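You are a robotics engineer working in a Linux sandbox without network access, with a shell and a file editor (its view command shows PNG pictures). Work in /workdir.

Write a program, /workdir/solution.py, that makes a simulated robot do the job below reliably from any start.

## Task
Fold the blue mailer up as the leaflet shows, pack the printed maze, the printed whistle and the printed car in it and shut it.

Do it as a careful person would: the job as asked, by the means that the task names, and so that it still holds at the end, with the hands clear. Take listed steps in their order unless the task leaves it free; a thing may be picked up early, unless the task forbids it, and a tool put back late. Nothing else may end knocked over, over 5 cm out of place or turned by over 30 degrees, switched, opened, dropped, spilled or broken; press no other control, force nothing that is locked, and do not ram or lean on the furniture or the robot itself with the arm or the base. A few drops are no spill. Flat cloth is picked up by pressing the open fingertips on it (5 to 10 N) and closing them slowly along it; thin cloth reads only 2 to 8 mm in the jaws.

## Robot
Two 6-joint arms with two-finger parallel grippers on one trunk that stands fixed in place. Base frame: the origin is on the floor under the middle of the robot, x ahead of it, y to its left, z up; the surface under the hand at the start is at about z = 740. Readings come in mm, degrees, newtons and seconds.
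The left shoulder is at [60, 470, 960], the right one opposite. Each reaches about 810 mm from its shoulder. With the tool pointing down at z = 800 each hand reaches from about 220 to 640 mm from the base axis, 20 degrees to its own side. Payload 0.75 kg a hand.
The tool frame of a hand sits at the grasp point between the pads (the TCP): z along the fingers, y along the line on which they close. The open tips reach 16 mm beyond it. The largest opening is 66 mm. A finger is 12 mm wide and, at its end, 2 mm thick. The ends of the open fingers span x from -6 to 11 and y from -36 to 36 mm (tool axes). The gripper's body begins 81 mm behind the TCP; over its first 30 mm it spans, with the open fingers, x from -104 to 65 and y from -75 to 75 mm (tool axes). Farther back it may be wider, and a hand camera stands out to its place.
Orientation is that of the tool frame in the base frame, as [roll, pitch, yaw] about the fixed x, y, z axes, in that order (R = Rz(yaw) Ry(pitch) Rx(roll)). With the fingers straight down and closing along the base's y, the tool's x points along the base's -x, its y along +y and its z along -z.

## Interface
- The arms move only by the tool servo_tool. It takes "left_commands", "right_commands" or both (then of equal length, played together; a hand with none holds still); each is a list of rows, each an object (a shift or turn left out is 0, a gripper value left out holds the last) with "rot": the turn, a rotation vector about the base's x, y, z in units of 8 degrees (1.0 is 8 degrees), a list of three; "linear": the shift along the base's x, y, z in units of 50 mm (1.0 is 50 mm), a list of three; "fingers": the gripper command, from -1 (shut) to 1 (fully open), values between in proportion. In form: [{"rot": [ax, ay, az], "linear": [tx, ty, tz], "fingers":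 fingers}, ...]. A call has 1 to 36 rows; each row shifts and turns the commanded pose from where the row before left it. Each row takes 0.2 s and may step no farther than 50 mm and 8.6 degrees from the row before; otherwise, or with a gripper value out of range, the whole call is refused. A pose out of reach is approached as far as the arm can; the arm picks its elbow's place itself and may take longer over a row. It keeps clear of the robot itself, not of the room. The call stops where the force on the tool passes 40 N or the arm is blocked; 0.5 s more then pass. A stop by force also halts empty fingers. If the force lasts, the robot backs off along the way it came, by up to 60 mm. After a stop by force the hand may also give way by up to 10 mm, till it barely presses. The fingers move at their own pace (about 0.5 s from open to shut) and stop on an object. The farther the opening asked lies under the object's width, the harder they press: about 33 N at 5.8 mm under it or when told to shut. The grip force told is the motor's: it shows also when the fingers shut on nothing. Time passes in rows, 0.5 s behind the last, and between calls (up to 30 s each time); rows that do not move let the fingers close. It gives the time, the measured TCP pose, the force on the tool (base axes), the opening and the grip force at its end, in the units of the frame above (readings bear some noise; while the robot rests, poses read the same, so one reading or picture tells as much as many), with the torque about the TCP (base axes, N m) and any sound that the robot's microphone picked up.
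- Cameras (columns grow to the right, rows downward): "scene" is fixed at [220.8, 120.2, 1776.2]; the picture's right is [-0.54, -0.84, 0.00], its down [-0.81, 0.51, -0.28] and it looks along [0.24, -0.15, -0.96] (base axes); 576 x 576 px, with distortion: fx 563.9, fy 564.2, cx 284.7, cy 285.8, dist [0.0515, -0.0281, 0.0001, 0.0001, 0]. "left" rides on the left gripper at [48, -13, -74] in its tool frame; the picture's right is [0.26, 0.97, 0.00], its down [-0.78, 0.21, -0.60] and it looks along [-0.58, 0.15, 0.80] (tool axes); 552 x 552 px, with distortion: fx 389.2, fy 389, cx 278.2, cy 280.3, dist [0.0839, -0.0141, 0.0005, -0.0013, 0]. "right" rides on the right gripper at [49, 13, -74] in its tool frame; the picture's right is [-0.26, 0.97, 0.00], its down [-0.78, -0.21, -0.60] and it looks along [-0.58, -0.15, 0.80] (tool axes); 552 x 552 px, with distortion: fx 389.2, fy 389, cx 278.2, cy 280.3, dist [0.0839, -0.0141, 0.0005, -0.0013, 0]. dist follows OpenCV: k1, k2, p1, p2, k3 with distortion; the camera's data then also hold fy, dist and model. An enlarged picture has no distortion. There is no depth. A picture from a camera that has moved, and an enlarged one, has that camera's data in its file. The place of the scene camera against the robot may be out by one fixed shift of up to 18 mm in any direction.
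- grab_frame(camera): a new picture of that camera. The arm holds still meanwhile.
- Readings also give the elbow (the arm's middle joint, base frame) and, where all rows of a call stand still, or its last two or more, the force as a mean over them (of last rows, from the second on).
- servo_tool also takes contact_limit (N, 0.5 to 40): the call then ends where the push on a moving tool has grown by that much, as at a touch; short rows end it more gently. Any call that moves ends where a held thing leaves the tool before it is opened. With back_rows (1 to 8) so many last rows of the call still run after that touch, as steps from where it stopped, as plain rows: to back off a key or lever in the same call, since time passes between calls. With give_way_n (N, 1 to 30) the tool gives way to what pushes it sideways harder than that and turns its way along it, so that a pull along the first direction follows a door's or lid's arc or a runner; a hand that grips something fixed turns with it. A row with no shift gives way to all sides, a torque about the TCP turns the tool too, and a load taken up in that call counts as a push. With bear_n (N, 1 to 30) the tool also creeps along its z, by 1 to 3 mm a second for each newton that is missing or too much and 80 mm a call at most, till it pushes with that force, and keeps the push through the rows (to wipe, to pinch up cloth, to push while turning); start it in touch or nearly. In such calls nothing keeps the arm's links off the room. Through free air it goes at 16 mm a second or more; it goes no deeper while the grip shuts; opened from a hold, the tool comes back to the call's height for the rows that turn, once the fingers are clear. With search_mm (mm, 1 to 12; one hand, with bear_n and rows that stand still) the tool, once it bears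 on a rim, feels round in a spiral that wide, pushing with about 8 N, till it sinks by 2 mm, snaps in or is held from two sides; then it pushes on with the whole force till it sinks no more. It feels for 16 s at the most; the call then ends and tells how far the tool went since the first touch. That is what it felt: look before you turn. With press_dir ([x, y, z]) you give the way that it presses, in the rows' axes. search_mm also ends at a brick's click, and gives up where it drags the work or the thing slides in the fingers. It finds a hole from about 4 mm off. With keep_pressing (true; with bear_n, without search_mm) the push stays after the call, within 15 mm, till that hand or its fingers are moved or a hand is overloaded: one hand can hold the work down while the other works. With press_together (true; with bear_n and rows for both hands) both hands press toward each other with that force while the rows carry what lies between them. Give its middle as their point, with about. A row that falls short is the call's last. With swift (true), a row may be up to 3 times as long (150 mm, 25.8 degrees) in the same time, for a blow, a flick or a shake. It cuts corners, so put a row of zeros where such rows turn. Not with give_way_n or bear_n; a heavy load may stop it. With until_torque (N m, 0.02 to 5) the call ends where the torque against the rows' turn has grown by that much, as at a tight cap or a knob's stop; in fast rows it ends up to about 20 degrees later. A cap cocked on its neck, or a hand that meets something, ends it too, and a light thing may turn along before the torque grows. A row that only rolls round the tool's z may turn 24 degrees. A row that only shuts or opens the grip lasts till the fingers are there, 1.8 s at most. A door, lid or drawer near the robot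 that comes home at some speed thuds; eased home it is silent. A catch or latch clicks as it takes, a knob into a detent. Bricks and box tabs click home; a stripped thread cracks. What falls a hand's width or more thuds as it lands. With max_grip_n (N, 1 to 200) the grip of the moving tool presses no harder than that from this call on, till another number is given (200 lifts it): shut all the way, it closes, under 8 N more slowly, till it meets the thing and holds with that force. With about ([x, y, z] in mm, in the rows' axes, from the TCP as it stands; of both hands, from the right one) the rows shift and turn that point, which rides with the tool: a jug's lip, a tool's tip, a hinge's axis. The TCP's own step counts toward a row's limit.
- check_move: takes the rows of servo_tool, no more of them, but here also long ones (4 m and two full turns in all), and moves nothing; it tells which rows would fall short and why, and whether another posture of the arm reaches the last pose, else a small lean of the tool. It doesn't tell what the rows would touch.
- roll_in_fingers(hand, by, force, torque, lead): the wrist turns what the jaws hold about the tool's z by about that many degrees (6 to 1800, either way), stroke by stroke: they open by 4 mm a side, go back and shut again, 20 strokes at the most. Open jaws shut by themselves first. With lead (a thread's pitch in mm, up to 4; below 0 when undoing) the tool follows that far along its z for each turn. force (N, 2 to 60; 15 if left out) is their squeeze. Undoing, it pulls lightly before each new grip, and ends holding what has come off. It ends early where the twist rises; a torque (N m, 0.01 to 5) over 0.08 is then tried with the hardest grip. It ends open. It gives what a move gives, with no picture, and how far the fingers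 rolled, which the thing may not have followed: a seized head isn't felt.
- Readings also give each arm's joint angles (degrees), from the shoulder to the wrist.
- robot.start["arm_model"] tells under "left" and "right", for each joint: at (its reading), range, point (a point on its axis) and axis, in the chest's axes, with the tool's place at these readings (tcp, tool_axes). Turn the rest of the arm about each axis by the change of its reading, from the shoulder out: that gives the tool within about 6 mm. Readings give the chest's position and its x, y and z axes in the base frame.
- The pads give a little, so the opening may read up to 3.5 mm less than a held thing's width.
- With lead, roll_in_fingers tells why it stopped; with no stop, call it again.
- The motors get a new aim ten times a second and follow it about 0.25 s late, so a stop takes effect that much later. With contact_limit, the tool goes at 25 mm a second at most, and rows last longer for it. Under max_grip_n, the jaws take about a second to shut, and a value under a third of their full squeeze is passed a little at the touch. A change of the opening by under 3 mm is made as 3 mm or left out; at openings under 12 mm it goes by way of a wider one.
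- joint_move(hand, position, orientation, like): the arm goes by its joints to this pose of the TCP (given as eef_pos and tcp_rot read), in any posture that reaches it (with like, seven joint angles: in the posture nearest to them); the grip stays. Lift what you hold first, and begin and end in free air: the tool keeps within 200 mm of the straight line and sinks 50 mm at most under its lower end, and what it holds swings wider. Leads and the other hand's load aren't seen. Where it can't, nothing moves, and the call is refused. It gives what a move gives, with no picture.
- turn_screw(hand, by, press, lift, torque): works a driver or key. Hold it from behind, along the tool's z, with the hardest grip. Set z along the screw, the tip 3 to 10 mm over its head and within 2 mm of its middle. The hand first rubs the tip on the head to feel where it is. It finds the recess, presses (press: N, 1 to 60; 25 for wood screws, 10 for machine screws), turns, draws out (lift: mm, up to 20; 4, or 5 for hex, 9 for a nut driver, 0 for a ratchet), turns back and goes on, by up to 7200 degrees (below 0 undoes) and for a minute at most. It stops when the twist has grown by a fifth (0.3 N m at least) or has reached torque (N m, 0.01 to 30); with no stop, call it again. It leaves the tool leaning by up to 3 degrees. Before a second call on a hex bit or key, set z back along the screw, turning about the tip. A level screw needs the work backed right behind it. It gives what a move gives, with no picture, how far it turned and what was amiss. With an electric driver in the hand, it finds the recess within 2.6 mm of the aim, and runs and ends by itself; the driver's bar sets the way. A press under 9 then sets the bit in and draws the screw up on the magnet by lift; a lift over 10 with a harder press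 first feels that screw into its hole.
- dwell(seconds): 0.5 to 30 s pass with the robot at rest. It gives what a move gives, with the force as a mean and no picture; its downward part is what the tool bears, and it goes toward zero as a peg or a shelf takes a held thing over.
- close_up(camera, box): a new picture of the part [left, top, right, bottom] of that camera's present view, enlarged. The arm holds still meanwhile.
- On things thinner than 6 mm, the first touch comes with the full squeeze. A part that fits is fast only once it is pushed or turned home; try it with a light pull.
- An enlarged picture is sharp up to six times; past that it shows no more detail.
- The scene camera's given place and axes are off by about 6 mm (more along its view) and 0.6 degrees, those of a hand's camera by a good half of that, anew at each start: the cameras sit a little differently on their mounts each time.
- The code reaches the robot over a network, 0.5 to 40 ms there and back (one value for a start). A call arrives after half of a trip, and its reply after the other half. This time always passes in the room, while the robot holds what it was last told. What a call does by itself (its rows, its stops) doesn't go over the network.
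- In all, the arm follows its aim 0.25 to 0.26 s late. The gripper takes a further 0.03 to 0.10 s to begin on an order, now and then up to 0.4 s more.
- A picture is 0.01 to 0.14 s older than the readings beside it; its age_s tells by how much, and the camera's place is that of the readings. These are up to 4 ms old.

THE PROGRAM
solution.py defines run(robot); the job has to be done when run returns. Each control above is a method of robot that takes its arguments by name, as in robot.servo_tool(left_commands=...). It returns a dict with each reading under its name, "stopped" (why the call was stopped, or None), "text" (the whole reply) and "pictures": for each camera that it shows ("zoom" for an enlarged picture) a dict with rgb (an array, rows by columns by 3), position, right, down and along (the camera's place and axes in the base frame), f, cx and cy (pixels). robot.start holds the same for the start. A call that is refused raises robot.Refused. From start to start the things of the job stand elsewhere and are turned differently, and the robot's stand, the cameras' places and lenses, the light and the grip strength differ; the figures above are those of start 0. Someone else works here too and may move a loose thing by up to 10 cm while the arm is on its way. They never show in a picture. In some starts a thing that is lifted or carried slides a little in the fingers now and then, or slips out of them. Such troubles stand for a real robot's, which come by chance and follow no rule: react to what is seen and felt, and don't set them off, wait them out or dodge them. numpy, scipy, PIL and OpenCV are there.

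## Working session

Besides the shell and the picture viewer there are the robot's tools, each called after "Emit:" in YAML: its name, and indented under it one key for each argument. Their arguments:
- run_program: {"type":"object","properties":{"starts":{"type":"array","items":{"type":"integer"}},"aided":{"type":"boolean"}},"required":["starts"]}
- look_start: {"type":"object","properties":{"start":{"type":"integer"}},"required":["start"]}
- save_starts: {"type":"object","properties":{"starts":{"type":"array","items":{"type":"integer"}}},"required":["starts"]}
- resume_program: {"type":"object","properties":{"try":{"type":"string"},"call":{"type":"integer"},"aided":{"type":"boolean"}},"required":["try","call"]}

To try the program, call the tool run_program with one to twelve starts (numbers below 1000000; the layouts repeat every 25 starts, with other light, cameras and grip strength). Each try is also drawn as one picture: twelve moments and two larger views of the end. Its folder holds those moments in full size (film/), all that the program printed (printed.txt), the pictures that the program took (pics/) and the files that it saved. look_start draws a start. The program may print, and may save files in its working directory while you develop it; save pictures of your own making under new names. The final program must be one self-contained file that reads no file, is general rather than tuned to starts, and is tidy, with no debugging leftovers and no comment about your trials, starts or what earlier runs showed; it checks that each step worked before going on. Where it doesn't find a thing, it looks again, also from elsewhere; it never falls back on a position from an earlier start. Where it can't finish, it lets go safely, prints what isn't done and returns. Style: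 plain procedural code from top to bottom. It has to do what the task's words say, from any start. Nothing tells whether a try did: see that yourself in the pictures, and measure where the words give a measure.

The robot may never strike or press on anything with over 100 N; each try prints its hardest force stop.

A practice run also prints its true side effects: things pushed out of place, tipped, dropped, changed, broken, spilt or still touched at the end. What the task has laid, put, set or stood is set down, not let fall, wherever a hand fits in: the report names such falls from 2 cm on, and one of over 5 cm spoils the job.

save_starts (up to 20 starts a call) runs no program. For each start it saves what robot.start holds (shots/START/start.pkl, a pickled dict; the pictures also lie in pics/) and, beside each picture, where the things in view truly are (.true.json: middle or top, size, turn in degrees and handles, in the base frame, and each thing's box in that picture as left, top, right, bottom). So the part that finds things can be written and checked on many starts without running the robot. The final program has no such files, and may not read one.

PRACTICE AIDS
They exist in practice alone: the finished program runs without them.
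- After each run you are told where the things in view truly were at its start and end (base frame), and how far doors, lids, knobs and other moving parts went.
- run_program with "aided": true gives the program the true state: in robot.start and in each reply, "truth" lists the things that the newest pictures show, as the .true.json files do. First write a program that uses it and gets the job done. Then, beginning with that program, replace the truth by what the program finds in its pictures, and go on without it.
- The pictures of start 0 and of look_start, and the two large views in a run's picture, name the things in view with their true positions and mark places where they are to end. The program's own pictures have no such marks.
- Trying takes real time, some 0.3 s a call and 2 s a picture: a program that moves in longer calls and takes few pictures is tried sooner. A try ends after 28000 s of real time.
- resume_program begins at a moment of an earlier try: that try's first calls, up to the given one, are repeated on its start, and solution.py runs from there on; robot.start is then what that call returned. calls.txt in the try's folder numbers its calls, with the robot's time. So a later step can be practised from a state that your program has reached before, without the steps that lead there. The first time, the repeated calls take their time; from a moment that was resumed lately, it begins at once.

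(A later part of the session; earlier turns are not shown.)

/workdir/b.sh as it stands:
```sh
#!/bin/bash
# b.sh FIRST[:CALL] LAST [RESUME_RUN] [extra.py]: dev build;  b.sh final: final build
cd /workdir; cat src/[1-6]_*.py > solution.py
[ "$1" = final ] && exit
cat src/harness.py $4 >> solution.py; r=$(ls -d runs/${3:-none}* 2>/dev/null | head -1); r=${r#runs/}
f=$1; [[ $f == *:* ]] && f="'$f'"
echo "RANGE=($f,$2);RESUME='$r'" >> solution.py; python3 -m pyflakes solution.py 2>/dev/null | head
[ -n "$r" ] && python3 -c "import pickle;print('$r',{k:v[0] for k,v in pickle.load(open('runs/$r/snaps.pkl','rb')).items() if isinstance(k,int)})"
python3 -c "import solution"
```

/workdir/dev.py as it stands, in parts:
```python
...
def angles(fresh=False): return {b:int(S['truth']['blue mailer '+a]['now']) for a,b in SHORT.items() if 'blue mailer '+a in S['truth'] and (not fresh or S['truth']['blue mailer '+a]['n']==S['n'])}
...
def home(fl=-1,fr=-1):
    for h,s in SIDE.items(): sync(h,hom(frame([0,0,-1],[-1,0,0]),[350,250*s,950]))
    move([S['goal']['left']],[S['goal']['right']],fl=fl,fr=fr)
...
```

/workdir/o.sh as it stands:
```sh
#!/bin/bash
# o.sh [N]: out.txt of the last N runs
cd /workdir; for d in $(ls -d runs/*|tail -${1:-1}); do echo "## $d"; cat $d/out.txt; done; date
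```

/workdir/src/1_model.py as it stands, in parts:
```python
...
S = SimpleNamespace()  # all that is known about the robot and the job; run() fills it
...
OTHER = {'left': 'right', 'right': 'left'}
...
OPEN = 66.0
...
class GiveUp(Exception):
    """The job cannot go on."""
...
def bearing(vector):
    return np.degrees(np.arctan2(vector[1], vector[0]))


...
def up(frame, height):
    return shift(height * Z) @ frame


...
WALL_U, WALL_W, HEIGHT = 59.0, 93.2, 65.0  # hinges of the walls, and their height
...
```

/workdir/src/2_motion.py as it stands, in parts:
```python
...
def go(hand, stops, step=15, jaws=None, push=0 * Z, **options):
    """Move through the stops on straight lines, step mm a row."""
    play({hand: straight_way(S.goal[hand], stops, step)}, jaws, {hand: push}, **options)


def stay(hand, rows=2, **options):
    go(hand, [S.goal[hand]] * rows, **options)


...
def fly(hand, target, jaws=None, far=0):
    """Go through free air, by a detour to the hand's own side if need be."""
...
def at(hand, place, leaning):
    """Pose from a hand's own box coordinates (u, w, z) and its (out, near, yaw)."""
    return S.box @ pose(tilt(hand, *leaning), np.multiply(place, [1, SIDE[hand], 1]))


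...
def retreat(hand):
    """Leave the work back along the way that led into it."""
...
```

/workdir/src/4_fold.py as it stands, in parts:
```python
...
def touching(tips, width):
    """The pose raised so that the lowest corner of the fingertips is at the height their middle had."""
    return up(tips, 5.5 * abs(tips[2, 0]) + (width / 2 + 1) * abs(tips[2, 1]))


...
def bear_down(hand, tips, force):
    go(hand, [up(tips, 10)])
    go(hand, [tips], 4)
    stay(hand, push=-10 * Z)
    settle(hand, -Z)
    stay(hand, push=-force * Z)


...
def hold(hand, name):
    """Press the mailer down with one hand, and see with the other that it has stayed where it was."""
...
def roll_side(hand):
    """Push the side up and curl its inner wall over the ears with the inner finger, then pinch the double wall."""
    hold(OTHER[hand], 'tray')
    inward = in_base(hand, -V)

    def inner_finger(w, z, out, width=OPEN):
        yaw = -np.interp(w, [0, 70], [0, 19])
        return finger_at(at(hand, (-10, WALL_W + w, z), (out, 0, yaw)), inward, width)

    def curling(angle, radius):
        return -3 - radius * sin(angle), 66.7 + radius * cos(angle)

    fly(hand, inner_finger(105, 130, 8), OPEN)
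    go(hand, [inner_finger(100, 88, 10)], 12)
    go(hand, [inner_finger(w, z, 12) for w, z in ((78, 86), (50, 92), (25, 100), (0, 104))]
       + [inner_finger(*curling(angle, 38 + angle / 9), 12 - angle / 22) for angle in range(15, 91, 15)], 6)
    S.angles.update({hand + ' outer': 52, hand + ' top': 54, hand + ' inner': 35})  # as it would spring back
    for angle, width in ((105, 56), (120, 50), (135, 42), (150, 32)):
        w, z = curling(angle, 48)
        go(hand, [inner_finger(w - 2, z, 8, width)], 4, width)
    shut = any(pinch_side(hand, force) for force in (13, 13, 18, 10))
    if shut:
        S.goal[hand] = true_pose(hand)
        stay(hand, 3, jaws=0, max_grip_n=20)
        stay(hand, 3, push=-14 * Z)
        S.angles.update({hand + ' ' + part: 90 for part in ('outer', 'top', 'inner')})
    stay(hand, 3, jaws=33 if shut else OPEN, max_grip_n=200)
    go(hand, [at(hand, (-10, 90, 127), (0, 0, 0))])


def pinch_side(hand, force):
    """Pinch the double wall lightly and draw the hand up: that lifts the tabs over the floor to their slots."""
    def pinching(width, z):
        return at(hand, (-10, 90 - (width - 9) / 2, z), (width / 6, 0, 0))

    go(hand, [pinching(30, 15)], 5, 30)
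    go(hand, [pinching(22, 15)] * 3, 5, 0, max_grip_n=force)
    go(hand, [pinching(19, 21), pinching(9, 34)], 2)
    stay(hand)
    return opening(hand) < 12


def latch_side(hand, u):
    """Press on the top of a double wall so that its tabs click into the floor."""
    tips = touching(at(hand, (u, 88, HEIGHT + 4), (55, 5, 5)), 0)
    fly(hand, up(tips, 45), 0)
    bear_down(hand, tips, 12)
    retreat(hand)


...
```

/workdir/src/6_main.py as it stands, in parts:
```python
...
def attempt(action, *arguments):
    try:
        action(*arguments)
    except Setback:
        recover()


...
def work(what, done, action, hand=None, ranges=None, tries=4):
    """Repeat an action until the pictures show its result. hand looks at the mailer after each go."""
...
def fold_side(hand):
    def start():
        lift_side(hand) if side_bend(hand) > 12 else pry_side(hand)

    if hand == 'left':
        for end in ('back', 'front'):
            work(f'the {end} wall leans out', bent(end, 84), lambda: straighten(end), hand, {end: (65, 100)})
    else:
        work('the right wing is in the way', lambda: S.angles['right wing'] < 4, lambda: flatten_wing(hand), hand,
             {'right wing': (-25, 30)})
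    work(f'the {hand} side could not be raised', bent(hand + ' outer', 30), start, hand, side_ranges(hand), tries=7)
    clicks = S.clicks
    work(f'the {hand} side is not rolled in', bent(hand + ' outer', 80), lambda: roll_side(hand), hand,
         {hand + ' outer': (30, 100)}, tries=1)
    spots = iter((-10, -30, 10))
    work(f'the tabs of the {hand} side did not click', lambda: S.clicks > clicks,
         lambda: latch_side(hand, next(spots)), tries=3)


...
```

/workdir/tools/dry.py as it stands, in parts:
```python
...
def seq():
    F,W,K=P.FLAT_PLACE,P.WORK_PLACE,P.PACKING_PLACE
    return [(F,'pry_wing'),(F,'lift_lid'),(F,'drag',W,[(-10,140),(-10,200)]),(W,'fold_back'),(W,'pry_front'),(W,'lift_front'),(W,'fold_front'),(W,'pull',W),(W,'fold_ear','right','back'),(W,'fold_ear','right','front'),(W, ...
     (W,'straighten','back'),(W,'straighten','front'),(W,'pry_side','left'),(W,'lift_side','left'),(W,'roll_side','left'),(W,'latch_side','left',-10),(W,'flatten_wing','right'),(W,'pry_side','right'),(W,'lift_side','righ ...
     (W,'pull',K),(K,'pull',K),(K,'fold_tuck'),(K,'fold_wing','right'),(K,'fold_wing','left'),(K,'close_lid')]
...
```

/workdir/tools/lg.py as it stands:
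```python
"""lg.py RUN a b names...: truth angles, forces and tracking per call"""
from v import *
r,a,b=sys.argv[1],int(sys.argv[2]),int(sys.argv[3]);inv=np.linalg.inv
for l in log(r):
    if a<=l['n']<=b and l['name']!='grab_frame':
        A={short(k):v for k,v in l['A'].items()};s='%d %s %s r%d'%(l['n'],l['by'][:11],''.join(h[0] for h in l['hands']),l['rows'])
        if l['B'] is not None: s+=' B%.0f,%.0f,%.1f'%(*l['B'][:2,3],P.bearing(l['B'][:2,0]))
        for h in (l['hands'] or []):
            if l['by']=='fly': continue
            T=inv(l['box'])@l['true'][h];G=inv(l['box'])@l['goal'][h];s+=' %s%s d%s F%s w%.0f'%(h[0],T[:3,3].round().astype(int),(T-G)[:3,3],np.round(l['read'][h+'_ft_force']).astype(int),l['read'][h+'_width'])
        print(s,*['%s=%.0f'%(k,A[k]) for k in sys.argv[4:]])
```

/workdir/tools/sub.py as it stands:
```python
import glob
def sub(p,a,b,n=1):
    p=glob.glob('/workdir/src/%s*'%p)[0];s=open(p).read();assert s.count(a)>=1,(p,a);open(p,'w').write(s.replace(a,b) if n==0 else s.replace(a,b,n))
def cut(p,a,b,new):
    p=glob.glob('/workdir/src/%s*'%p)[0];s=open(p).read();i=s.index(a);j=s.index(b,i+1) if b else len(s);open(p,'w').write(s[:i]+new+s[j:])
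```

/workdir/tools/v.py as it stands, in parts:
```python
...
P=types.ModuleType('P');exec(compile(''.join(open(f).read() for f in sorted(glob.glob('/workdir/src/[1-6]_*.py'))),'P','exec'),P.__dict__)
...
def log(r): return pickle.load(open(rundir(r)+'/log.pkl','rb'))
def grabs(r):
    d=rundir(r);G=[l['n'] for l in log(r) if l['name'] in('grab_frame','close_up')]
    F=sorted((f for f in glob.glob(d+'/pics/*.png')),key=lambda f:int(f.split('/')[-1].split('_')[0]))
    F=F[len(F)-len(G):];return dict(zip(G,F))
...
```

```bash
cd /workdir && ./o.sh
```

```text
## runs/071_start3
== step 8 call 314 t 773 real 0
314 straighten back
   322 see 0.89 393,-96,1.1 e-3,2,0.1 back=88
322 straighten front
   330 see 0.93 394,-96,1.4 e-2,2,0.3 front=88
330 pry_side left
   344 see 0.92 395,-97,1.2 e-2,1,0.2 topL=1(2) innerL=13(11)
344 lift_side left
    close 349 lift_side l.rail/innerL=3
   357 see 0.86 393,-98,1.2 e-3,0,0.2 outerL=49 innerL=17(11)
357 roll_side left
    363 STOP stopped in row 3 (left hand): the held thing left the tool; the commanded pose is now the measured one ['wrapped', 'roll_side']
    close 366 pinch_side l.rail/other.cube=6
    close 367 pinch_side l.rail/other.cube=8
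   378 see 0.83 393,-97,1.7 e-3,1,0.3 outerL=88 topL=90(80) innerL=90(100)
378 latch_side left -10
    382 heard click, click
== step 9 call 384 t 928 real 88
384 flatten_wing right
   397 see 0.91 394,-98,1.5 e-1,-0,0.1 topL=90(81) innerL=90(98)
   406 see 0.79 392,-100,1.5 e-3,-2,0.1 lid=-1 topL=90(81) innerL=90(98) wingR=-4
406 pry_side right
   420 see 0.92 394,-98,1.7 e-1,-0,0.2 topL=90(81) innerL=90(98) topR=1(3) innerR=17(14)
420 lift_side right
    close 425 lift_side r.rail/innerR=4
   432 see 0.91 394,-97,1.7 e-1,0,0.2 topL=90(81) innerL=90(98) outerR=50 innerR=19(15)
432 roll_side right
    439 STOP stopped in row 3 (right hand): the held thing left the tool; the commanded pose is now the measured one ['wrapped', 'roll_side']
   453 see 0.79 393,-97,0.4 e-1,1,-0.1 topL=90(81) innerL=90(98) outerR=89 topR=90(69) innerR=90(109) earBR=92(90)
453 latch_side right -10
459 latch_side right -30
465 latch_side right 10
GIVEUP the tabs of the right side did not click
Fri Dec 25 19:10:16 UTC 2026
```

```bash
cd /workdir && python3 tools/lg.py "" 364 383 outerL topL innerL | grep -v fly;  python3 tools/lg.py "" 440 472 outerR topR innerR | grep -v fly; grep -h -B3 -A3 "click" runs/05[34]*/out.txt | cut -c1-140 | head -30; tail -8 runs/054*/solution.py | cut -c1-240
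```

```text
364 roll_side lr r1 B397,-98,0.6 l[-10  77  23] d[ 0.3  1.8 -6.6] F[ 6 -8  2] w41 r[-52 -47   3] d[-3.1 -1.5 -1.1] F[ 0  0 27] w65 outerL=90 topL=99 innerL=44
365 roll_side l r3 B397,-98,0.6 l[-10  80  24] d[ 0.2 -0.3  0.9] F[ 10 -14  -5] w31 outerL=90 topL=99 innerL=52
366 pinch_side l r2 B397,-98,0.6 l[-8 80 19] d[2.1 0.7 3.7] F[-10  16   5] w30 outerL=90 topL=99 innerL=56
367 pinch_side l r3 B397,-98,0.6 l[-8 82 18] d[ 2.1 -1.2  3.3] F[-7 13  3] w26 outerL=90 topL=99 innerL=61
368 pinch_side l r11 B396,-98,1.3 l[-12  90  30] d[-2.1 -0.3 -4. ] F[  4  -7 -10] w13 outerL=90 topL=72 innerL=102
369 pinch_side l r2 B396,-98,1.3 l[-12  90  30] d[-1.9 -0.1 -3.7] F[  8 -12 -10] w12 outerL=90 topL=70 innerL=106
370 roll_side l r3 B396,-98,1.3 l[-12  91  32] d[0.2 1.6 1.4] F[ -8  11 -12] w9 outerL=90 topL=72 innerL=108
371 roll_side l r3 B396,-97,1.3 l[-12  92  30] d[-0.1  1.8 -0. ] F[ 3 -2 -1] w9 outerL=90 topL=72 innerL=108
372 roll_side l r3 B396,-97,1.3 l[-12  90  33] d[ 0.3 -0.3  3.1] F[ 0 -1 -4] w33 outerL=90 topL=79 innerL=101
373 roll_side l r7 B396,-97,1.4 l[-10  88 135] d[ 0.4 -2.1  7.5] F[-1  2 -4] w33 outerL=90 topL=79 innerL=100
375 jump  r0 B396,-97,1.4 outerL=90 topL=80 innerL=100
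380 bear_down l r3 B396,-97,1.4 l[-10  90  78] d[-0.2  2.2 -2.2] F[-4  3  3] w0 outerL=90 topL=80 innerL=99
381 bear_down l r3 B396,-97,1.4 l[-8 89 71] d[ 2.1  1.  -0. ] F[-5  6  3] w0 outerL=90 topL=80 innerL=99
382 bear_down l r2 B396,-97,1.4 l[-8 89 69] d[ 2.   1.2 -1.7] F[-5  4 15] w0 outerL=90 topL=80 innerL=99
383 bear_down l r2 B396,-97,1.4 l[-8 88 68] d[ 1.9 -0.  -0.7] F[-1  0 14] w0 outerL=90 topL=81 innerL=99
440 roll_side lr r1 B396,-97,1.7 l[-65  47   2] d[-1.5  1.5 -0.8] F[ 4 -9 26] w65 r[ -8 -79  25] d[1.7 1.1 2.5] F[3 2 6] w31 outerR=90 topR=99 innerR=52
441 pinch_side r r2 B396,-97,1.6 r[-10 -79  17] d[0.3 0.4 2.1] F[-5 -6  4] w30 outerR=89 topR=98 innerR=58
442 pinch_side r r3 B396,-97,1.6 r[ -9 -81  17] d[0.6 2.2 1.7] F[-5 -5  1] w25 outerR=89 topR=98 innerR=63
443 pinch_side r r11 B394,-98,0.7 r[-14 -90  30] d[-3.6  0.  -4. ] F[  4   5 -12] w10 outerR=90 topR=69 innerR=109
444 pinch_side r r2 B394,-98,0.8 r[-13 -90  30] d[-3.2 -0.3 -3.8] F[  3   3 -13] w9 outerR=90 topR=70 innerR=110
445 roll_side r r3 B394,-98,0.7 r[-13 -90  31] d[-0.1  0.1  0.8] F[ -2  -2 -12] w9 outerR=90 topR=70 innerR=110
446 roll_side r r3 B394,-98,0.5 r[-14 -91  30] d[-1.  -0.4 -0.4] F[ 5  5 -1] w9 outerR=90 topR=71 innerR=110
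447 roll_side r r3 B394,-98,0.5 r[-13 -89  31] d[-0.3  1.1  0.9] F[-1 -1 -5] w33 outerR=90 topR=69 innerR=109
448 roll_side r r7 B394,-98,0.5 r[-10 -90 128] d[-0.5  0.2  1. ] F[ 0 -2 -6] w33 outerR=90 topR=69 innerR=109
450 jump  r0 B394,-98,0.5 outerR=90 topR=69 innerR=109
455 bear_down r r3 B394,-98,0.5 r[ -7 -90  81] d[ 2.9 -1.7  0.7] F[-3 -1  4] w0 outerR=90 topR=69 innerR=109
456 bear_down r r3 B394,-98,0.4 r[ -8 -90  70] d[ 1.8 -1.8 -0.6] F[-6 -2  4] w0 outerR=90 topR=69 innerR=109
457 bear_down r r2 B394,-98,0.4 r[ -8 -91  69] d[ 1.8 -2.8 -1.7] F[-2  2 14] w0 outerR=90 topR=70 innerR=109
458 bear_down r r2 B394,-98,0.4 r[ -8 -91  69] d[ 1.8 -2.9 -0.1] F[-4  0 17] w0 outerR=90 topR=70 innerR=109
459 retreat r r10 B394,-98,0.3 r[-10 -92 115] d[ 0.2 -4.  -0.7] F[-1  0 -6] w0 outerR=90 topR=69 innerR=109
461 bear_down r r3 B394,-98,0.3 r[-32 -89  81] d[-2.1 -1.5  0.3] F[-4 -2  4] w0 outerR=90 topR=69 innerR=109
462 bear_down r r3 B394,-98,0.3 r[-31 -89  71] d[-0.6 -0.9  0.5] F[-6 -3  4] w0 outerR=90 topR=69 innerR=109
463 bear_down r r2 B394,-98,0.3 r[-31 -89  70] d[-0.8 -0.5 -0.9] F[-4 -1 13] w0 outerR=90 topR=70 innerR=109
464 bear_down r r2 B394,-98,0.3 r[-31 -89  70] d[-0.7 -0.5 -0.1] F[-4 -3 17] w0 outerR=90 topR=70 innerR=109
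465 retreat r r10 B394,-98,0.3 r[-32 -89 115] d[-1.9 -1.3 -0.3] F[ 0 -3 -6] w0 outerR=90 topR=69 innerR=109
467 bear_down r r3 B394,-98,0.3 r[ 11 -89  82] d[ 0.9 -0.7  1. ] F[-4 -1  3] w0 outerR=90 topR=69 innerR=109
468 bear_down r r3 B394,-98,0.3 r[ 13 -89  72] d[ 2.5 -1.   1.5] F[-4 -2  5] w0 outerR=90 topR=69 innerR=109
469 bear_down r r2 B394,-98,0.3 r[ 11 -90  69] d[ 1.4 -2.2 -1.4] F[-3  1 12] w0 outerR=90 topR=70 innerR=109
470 bear_down r r2 B394,-98,0.3 r[ 12 -90  69] d[ 1.5 -2.1 -0.2] F[-3 -1 19] w0 outerR=90 topR=70 innerR=109
471 retreat r r10 B394,-98,0.3 r[ 10 -90 116] d[ 0.  -2.   0.3] F[-2  1 -6] w0 outerR=90 topR=69 innerR=109
    a0=A[name]-15
    fly(h,back(P(a0,5),70),-1);go1(h,[P(a0,5)],step=12)
    for a,b in ((a0,45),(45,100),(100,top)): go1(h,[P(c) for c in np.linspace(a,b,7)[1:]],step=7);show('wing%d'%b,h)
    wait(dwell);show('held',h);go1(h,[P(c) for c in np.linspace(top,85,7)[1:]],step=9);go1(h,[back(P(85),70)],step=15);show('off',h)
def go(robot):
    begin(robot,resume=('053_start3',246));B=box()
    unhold('right',60);park('right');show('free','right')
    hold_top('left',10);h='right';tuck(h);zoom(app(B,[0,0,80]),170);wing(h);park(h);zoom(app(B,[0,0,80]),170)
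```

```bash
cd /workdir/tools && python3 - <<'E'
from sub import *
cut('4',"    if shut:\n        S.goal[hand] = true_pose","def pinch_side",'''    if shut:
        S.angles.update({hand + ' outer': 90, hand + ' top': 82, hand + ' inner': 98})
        seat_tabs(hand)
    else:
        stay(hand, 3, jaws=OPEN, max_grip_n=200)
        go(hand, [at(hand, (-10, 90, 127), (0, 0, 0))])


''')
sub('4','''def latch_side(hand, u):
    """Press on the top of a double wall so that its tabs click into the floor."""
    tips = touching(at(hand, (u, 88, HEIGHT + 4), (55, 5, 5)), 0)
    fly(hand, up(tips, 45), 0)
    bear_down(hand, tips, 12)
    retreat(hand)
''','''def seat_tabs(hand):
    """Slide the pinching fingers down the double wall: that draws the tabs into their slots."""
    stay(hand, 3, jaws=0, max_grip_n=22)
    go(hand, [at(hand, (-10, 90, 17), (1.5, 0, 0))], 3, push=-12 * Z)
    stay(hand, 3, jaws=33, max_grip_n=200)
    go(hand, [at(hand, (-10, 90, 127), (0, 0, 0))])


def latch_side(hand, pinch_first):
    """Press on the top of a double wall so that its tabs click home."""
    hold(OTHER[hand], 'tray')
    if pinch_first:
        fly(hand, at(hand, (-10, 90, 127), (0, 0, 0)), 33)
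        go(hand, [at(hand, (-10, 90, 34), (1.5, 0, 0))], 12)
        seat_tabs(hand)
    tips = touching(at(hand, (-10, 89, HEIGHT + 4), (55, 5, 5)), 0)
    fly(hand, up(tips, 45), 0)
    bear_down(hand, tips, 15)
    retreat(hand)
''')
sub('6',"""    spots = iter((-10, -30, 10))
    work(f'the tabs of the {hand} side did not click', lambda: S.clicks > clicks,
         lambda: latch_side(hand, next(spots)), tries=3)
""","""    for again in (False, True, True):
        if S.clicks < clicks + 2:
            attempt(latch_side, hand, again)
    if S.clicks == clicks:
        raise GiveUp(f'the tabs of the {hand} side did not click')
""")
sub('../tools/dry',"'left',-10)","'left',True)");sub('../tools/dry',"'right',-10)","'right',True)")
E
cd ..; ./b.sh 9:432 11 071
```

```text
071_start3 {8: 314, 9: 384}
```

Emit:
resume_program:
  try: "071_start3"
  call: 432
  aided: true

```text
start 3: the program ran to its end; ended at 1271 s after 115 calls; force stops 0; side effects: none; picture: runs/072_start3/film.png
truly, at the start (base frame, mm): blue mailer middle [325.0, -43.0, 741.0], turned -85.0 degrees; printed maze middle [397.0, 268.0, 748.0], turned -177.0 degrees; blue mailer inside top [329.0, -43.0, 743.0], turned -85.0 degrees; printed whistle middle [603.0, 107.0, 748.0], turned -79.0 degrees; printed car middle [510.0, 215.0, 749.0], turned -163.0 degrees; blue mailer back wall middle [417.0, -36.0, 741.0], turned to -0.0 degrees (shut 90.0, open 0.0); blue mailer right outer wall middle [336.0, -169.0, 741.0], turned to -0.0 degrees (shut 90.0, open 0.0); blue mailer front wall middle [234.0, -51.0, 741.0], turned to 0.0 degrees (shut 90.0, open 0.0); blue mailer right back ear middle [425.0, -152.0, 741.0], turned to 0.0 degrees (shut 90.0, open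 0.0); blue mailer left outer wall middle [315.0, 82.0, 741.0], turned to -0.0 degrees (shut 90.0, open 0.0); blue mailer right wall top middle [339.0, -205.0, 741.0], turned to 0.0 degrees (shut 90.0, open 0.0); blue mailer left back ear middle [406.0, 80.0, 741.0], turned to 0.0 degrees (shut 90.0, open 0.0); blue mailer right front ear middle [245.0, -167.0, 741.0], turned to -0.0 degrees (shut 90.0, open 0.0); blue mailer lid middle [506.0, -29.0, 741.0], turned to -0.0 degrees (shut 90.0, open 0.0); blue mailer left front ear middle [226.0, 65.0, 741.0], turned to -0.0 degrees (shut 90.0, open 0.0); blue mailer right lid wing middle [515.0, -134.0, 741.0], turned to 0.0 degrees (shut 90.0, open 0.0)
truly, at the end (base frame, mm): blue mailer middle [398.0, -17.0, 741.0], turned -90.0 degrees; printed maze middle [378.0, 348.0, 748.0], turned -156.0 degrees; blue mailer inside top [402.0, -17.0, 743.0], turned -90.0 degrees; printed whistle middle [523.0, 386.0, 753.0], turned 38.0 degrees; printed car middle [413.0, -37.0, 752.0], turned -180.0 degrees; transfer tape middle [285.0, 230.0, 750.0], turned -99.0 degrees; blue mailer right lid wing middle [460.0, -124.0, 864.0], turned to -2.7 degrees (shut 90.0, open 0.0); blue mailer right wall top middle [397.0, -107.0, 807.0], turned to 80.5 degrees (shut 90.0, open 0.0); blue mailer right outer wall middle [397.0, -111.0, 774.0], turned to 89.6 degrees (shut 90.0, open 0.0); blue mailer right inner wall middle [397.0, -104.0, 776.0], turned to 98.7 degrees (shut 90.0, open 0.0); blue mailer left lid wing middle [459.0, 89.0, 865.0], turned to 1.0 degrees (shut 90.0, open 0.0); blue mailer left wall top middle [398.0, 73.0, 807.0], turned to 81.4 degrees (shut 90.0, open 0.0); blue mailer tuck flap middle [462.0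, -18.0, 950.0], turned to 0.1 degrees (shut 90.0, open 0.0); blue mailer left outer wall middle [398.0, 76.0, 774.0], turned to 89.6 degrees (shut 90.0, open 0.0); blue mailer left inner wall middle [398.0, 69.0, 776.0], turned to 97.9 degrees (shut 90.0, open 0.0); blue mailer lid middle [459.0, -18.0, 864.0], turned to -1.1 degrees (shut 90.0, open 0.0)
truly, parts that move: blue mailer back wall turns from 90 (shut) to 0 (open) degrees: -0 at the start, -0 to 92.3 on the way, 89.4 at the end; blue mailer right outer wall turns from 90 (shut) to 0 (open) degrees: -0 at the start, -0 to 90.4 on the way, 89.6 at the end; blue mailer front wall turns from 90 (shut) to 0 (open) degrees: 0 at the start, 0 to 91.6 on the way, 89.5 at the end; blue mailer right back ear turns from 90 (shut) to 0 (open) degrees: 0 at the start, 0 to 92.7 on the way, 89.5 at the end; blue mailer left outer wall turns from 90 (shut) to 0 (open) degrees: -0 at the start, -0 to 90.4 on the way, 89.6 at the end; blue mailer right wall top turns from 90 (shut) to 0 (open) degrees: 0 at the start, 0 to 99.4 on the way, 80.5 at the end; blue mailer left back ear turns from 90 (shut) to 0 (open) degrees: 0 at the start, 0 to 91.3 on the way, 89.5 at the end; blue mailer right front ear turns from 90 (shut) to 0 (open) degrees: -0 at the start, -0 to 90.1 on the way, 89.5 at the end
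Not done: the whistle is not packed
```

```bash
cd /workdir && ./o.sh
```

```text
## runs/072_start3
== step 9 call 432 t 1039 real 117
432 roll_side right
    439 STOP stopped in row 3 (right hand): the held thing left the tool; the commanded pose is now the measured one ['wrapped', 'roll_side']
    446 heard click, click
   453 see 0.79 393,-97,0.9 e-1,1,-0.1 topL=90(81) innerL=90(98) earBL=92(90) outerR=89 topR=82(80) innerR=98 earFR=87(90) earBR=92(90)
== step 10 call 453 t 1080 real 141
453 pull
   466 see 0.75 395,-16,-0.1 e-2,2,0.2 topL=91(81) innerL=90(98)
466 pack car
   468 car [455. 351.] 24 [24. 52.] [458.0, 349.0, 749.0] -155.0 0
    close 477 pack l.housing/other.finger=1 l.body/other.finger=1 l.forearm/other.rail=2
    close 478 pack l.body/other.finger=1 l.forearm/other.finger=1 l.housing/other.finger=4
    close 479 set_down l.body/other.finger=6 l.forearm/other.finger=3
    close 480 set_down l.forearm/other.finger=2 l.body/other.finger=6
    close 481 set_down l.forearm/other.finger=3
    close 482 pack l.housing/other.finger=1 l.body/other.finger=1 l.forearm/other.rail=2 l.forearm/other.finger=1
   486 car [410. -36.] 180 [26. 51.] [413.0, -37.0, 752.0] -180.0 0
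486 pack whistle
   488 whistle [535. 349.] 29 [26. 51.] [550.0, 350.0, 748.0] 12.0 0
    SETBACK 494 pack the whistle is not in the fingers
494 recover
497 pack whistle
   499 whistle [542. 358.] 30 [20. 51.] [551.0, 361.0, 753.0] 20.0 90
    SETBACK 505 pack the whistle is not in the fingers
505 recover
507 pack whistle
   509 whistle [541. 357.] 34 [21. 52.] [547.0, 359.0, 753.0] 24.0 90
    SETBACK 515 pack the whistle is not in the fingers
515 recover
517 pack whistle
   519 whistle [537. 354.] 37 [21. 52.] [547.0, 359.0, 753.0] 27.0 90
    SETBACK 525 pack the whistle is not in the fingers
525 recover
527 pack whistle
   529 whistle [529. 366.] 38 [19. 52.] [536.0, 369.0, 753.0] 30.0 90
    SETBACK 535 pack the whistle is not in the fingers
535 recover
537 pack whistle
   539 whistle [520. 377.] 40 [19. 52.] [528.0, 381.0, 753.0] 33.0 90
    SETBACK 545 pack the whistle is not in the fingers
545 recover
GIVEUP the whistle is not packed
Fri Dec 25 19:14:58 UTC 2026
```

```bash
cd /workdir && cat > tools/lt.py <<'E'
"""lt.py RUN a b toy: left hand in base frame + toy truth"""
from v import *
r,a,b=sys.argv[1],int(sys.argv[2]),int(sys.argv[3])
for l in log(r):
    if a<=l['n']<=b and l['name']!='grab_frame':
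        T,G=l['true']['left'],l['goal']['left'];print(l['n'],l['by'][:9],T[:3,3].round(),(T-G)[:3,3],'z',T[:3,2].round(2).tolist(),'hd%.0f'%(P.bearing(T[:2,1])+90),np.round(l['read']['left_ft_force']),'w%.1f g%.0f'%(l['read']['left_width'],l['read']['left_gripper_force']),l['toys'].get(sys.argv[4]))
E
python3 tools/lt.py "" 469 484 car; python3 tools/lt.py "" 489 505 whistle; python3 - <<'E'
import sys;sys.path.insert(0,'tools')
from v import *
g=grabs('');im=[cv2.imread(g[n]) for n in (488,499,486)]
cv2.imwrite('view/a.png',np.hstack([cv2.resize(im[0][110:280,190:360],None,fx=3.247,fy=3.247,interpolation=cv2.INTER_CUBIC),cv2.resize(im[1][110:280,190:360],None,fx=3.247,fy=3.247,interpolation=cv2.INTER_CUBIC),im[2]]))
E
python3 -c "
import json,glob
t=json.load(open(glob.glob('/workdir/shots/3/*scene*.true.json')[0] if glob.glob('/workdir/shots/3/*scene*.true.json') else glob.glob('/workdir/shots/3/**/*scene*.true.json',recursive=True)[0]))
t=t if isinstance(t,list) else t.get('things',t)
for x in t:
    if 'printed' in x['name']: print(x)"
```

```text
469 fly [457. 353. 796.] [0.1 0.9 0.5] z [0.31, 0.14, -0.94] hd24 [-7.  3.  2.] w42.0 g0 ([458.0, 349.0, 749.0], -155.0, 0)
470 take [456. 352. 757.] [-0.8  0.3  0.1] z [0.32, 0.14, -0.94] hd24 [ 1. -1.  3.] w42.0 g0 ([458.0, 349.0, 749.0], -155.0, 0)
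471 take [454. 353. 744.] [-2.7  1.  -1.4] z [0.31, 0.14, -0.94] hd24 [-2.  2.  4.] w42.0 g0 ([458.0, 349.0, 749.0], -155.0, 0)
472 take [454. 353. 743.] [-2.7  0.7 -1.5] z [0.31, 0.14, -0.94] hd24 [-3.  2.  3.] w20.9 g31 ([457.0, 351.0, 749.0], -156.0, 0)
473 take [454. 352. 743.] [-2.6  0.6 -1.5] z [0.31, 0.14, -0.94] hd24 [-3.  2.  3.] w20.9 g31 ([457.0, 351.0, 749.0], -156.0, 0)
474 take [455. 352. 777.] [-1.5  0.2 -0.5] z [0.31, 0.14, -0.94] hd24 [-1.  1. -6.] w20.9 g30 ([458.0, 350.0, 782.0], -156.0, 0)
475 pack [412. 291. 780.] [0.3 0.4 0.9] z [0.34, 0.06, -0.94] hd10 [ 8. -5. -5.] w20.9 g31 ([415.0, 289.0, 785.0], -170.0, 0)
476 pack [386. 150. 776.] [-1.2  0.8 -1.3] z [0.34, 0.0, -0.94] hd-0 [-6.  5.  2.] w20.9 g31 ([390.0, 150.0, 781.0], 180.0, 0)
477 pack [400.  -5. 834.] [ 3.2 42.3 -2.4] z [0.34, 0.02, -0.94] hd-2 [-7. 26. -1.] w20.9 g31 ([405.0, -6.0, 839.0], 178.0, 2)
478 pack [404. -32. 762.] [-1.9 33.8  1.1] z [0.34, -0.23, -0.91] hd0 [-7.  8.  3.] w20.9 g31 ([407.0, -32.0, 767.0], -180.0, 14)
479 set_down [407. -33. 761.] [-2.6 34.3 -0.1] z [0.34, -0.23, -0.91] hd0 [-7. 10.  2.] w20.9 g31 ([410.0, -34.0, 767.0], -180.0, 14)
480 set_down [410. -34. 753.] [ 0.4 33.2  1.3] z [0.35, -0.23, -0.91] hd0 [-4.  8.  3.] w20.9 g31 ([413.0, -35.0, 759.0], -180.0, 15)
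481 set_down [410. -34. 752.] [ 0.5 33.2  0.5] z [0.35, -0.23, -0.91] hd0 [-6. 10.  3.] w31.9 g0 ([413.0, -37.0, 752.0], -180.0, 0)
482 pack [384. -20. 859.] [-3.1 33.3  3.3] z [0.34, -0.23, -0.91] hd-0 [ 0.  0. -5.] w31.9 g0 ([413.0, -37.0, 752.0], -180.0, 0)
483 fly [ 404.   48. 1047.] [-0.5 33.9  4.4] z [0.41, -0.17, -0.9] hd-2 [ 0. -1. -4.] w65.9 g0 ([413.0, -37.0, 752.0], -180.0, 0)
489 fly [533. 383. 794.] [-3.6 32.9 -1.3] z [0.29, 0.17, -0.94] hd29 [-8.  3.  2.] w42.0 g0 ([550.0, 350.0, 748.0], 12.0, 0)
490 take [532. 382. 756.] [-4.2 32.7 -0.7] z [0.3, 0.16, -0.94] hd29 [-3.  1.  6.] w41.6 g0 ([550.0, 350.0, 748.0], 12.0, 0)
491 take [538. 382. 755.] [ 1.3 32.  10.1] z [0.31, 0.16, -0.94] hd29 [-10.   2.  18.] w41.4 g0 ([555.0, 349.0, 748.0], 12.0, 0)
492 take [535. 383. 743.] [-1.9 33.5 -1.9] z [0.3, 0.17, -0.94] hd29 [0. 2. 2.] w0.0 g16 ([551.0, 361.0, 753.0], 20.0, 90)
493 take [535. 383. 743.] [-2.  33.4 -2.1] z [0.3, 0.17, -0.94] hd29 [-1.  1.  2.] w0.0 g16 ([551.0, 361.0, 753.0], 20.0, 90)
494 take [533. 382. 777.] [-3.5 32.3  0.4] z [0.29, 0.16, -0.94] hd29 [ 1.  0. -5.] w0.0 g16 ([551.0, 361.0, 753.0], 20.0, 90)
495 retreat [536. 381. 797.] [-1.  31.4  2.1] z [0.3, 0.16, -0.94] hd29 [ 2. -1. -5.] w0.0 g16 ([551.0, 361.0, 753.0], 20.0, 90)
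496 fly [355. 374. 929.] [-5.1 33.5 -0.9] z [-0.01, -0.01, -1.0] hd180 [ 9. -3. -1.] w0.0 g16 ([551.0, 361.0, 753.0], 20.0, 90)
497 fly [354. 374. 929.] [-5.9 33.9 -0.6] z [-0.01, -0.01, -1.0] hd180 [ 8. -2. -1.] w0.0 g16 ([551.0, 361.0, 753.0], 20.0, 90)
498 fly [525. 402. 870.] [-1.4 34.2 -2.6] z [0.4, 0.0, -0.91] hd9 [-8.  1.  1.] w65.9 g0 ([551.0, 361.0, 753.0], 20.0, 90)
500 fly [540. 393. 793.] [-3.4 33.9 -2.3] z [0.29, 0.17, -0.94] hd30 [-9.  2.  1.] w42.0 g0 ([551.0, 361.0, 753.0], 20.0, 90)
501 take [539. 393. 755.] [-4.1 33.8 -2.4] z [0.29, 0.17, -0.94] hd30 [ 0. -0.  3.] w42.0 g0 ([551.0, 361.0, 753.0], 20.0, 90)
502 take [542. 392. 747.] [-1.6 32.8  2.1] z [0.3, 0.17, -0.94] hd30 [-5.  2. 10.] w41.8 g0 ([550.0, 360.0, 753.0], 21.0, 90)
503 take [542. 390. 744.] [-1.  31.5 -1.5] z [0.3, 0.17, -0.94] hd30 [-1.  0.  2.] w0.0 g22 ([547.0, 359.0, 753.0], 24.0, 90)
504 take [542. 391. 743.] [-1.3 31.6 -1.8] z [0.3, 0.17, -0.94] hd30 [-0.  0.  2.] w0.0 g22 ([547.0, 359.0, 753.0], 24.0, 90)
505 take [540. 390. 777.] [-3.7 31.4 -0. ] z [0.29, 0.16, -0.94] hd30 [-1.  1. -4.] w0.0 g22 ([547.0, 359.0, 753.0], 24.0, 90)
{'name': 'printed maze', 'centre': [397.0, 268.0, 748.0], 'size': [44.0, 44.0, 17.0], 'yaw': -177.0, 'tilt': 0, 'foot_top_z': [740.0, 757.0], 'box': [126, 266, 157, 294]}
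{'name': 'printed whistle', 'centre': [603.0, 107.0, 748.0], 'size': [51.0, 26.0, 17.0], 'yaw': -79.0, 'tilt': 0, 'foot_top_z': [740.0, 757.0], 'box': [234, 180, 261, 197]}
{'name': 'printed car', 'centre': [510.0, 215.0, 749.0], 'size': [52.0, 28.0, 18.0], 'yaw': -163.0, 'tilt': 0, 'foot_top_z': [740.0, 758.0], 'box': [174, 214, 191, 241]}
```

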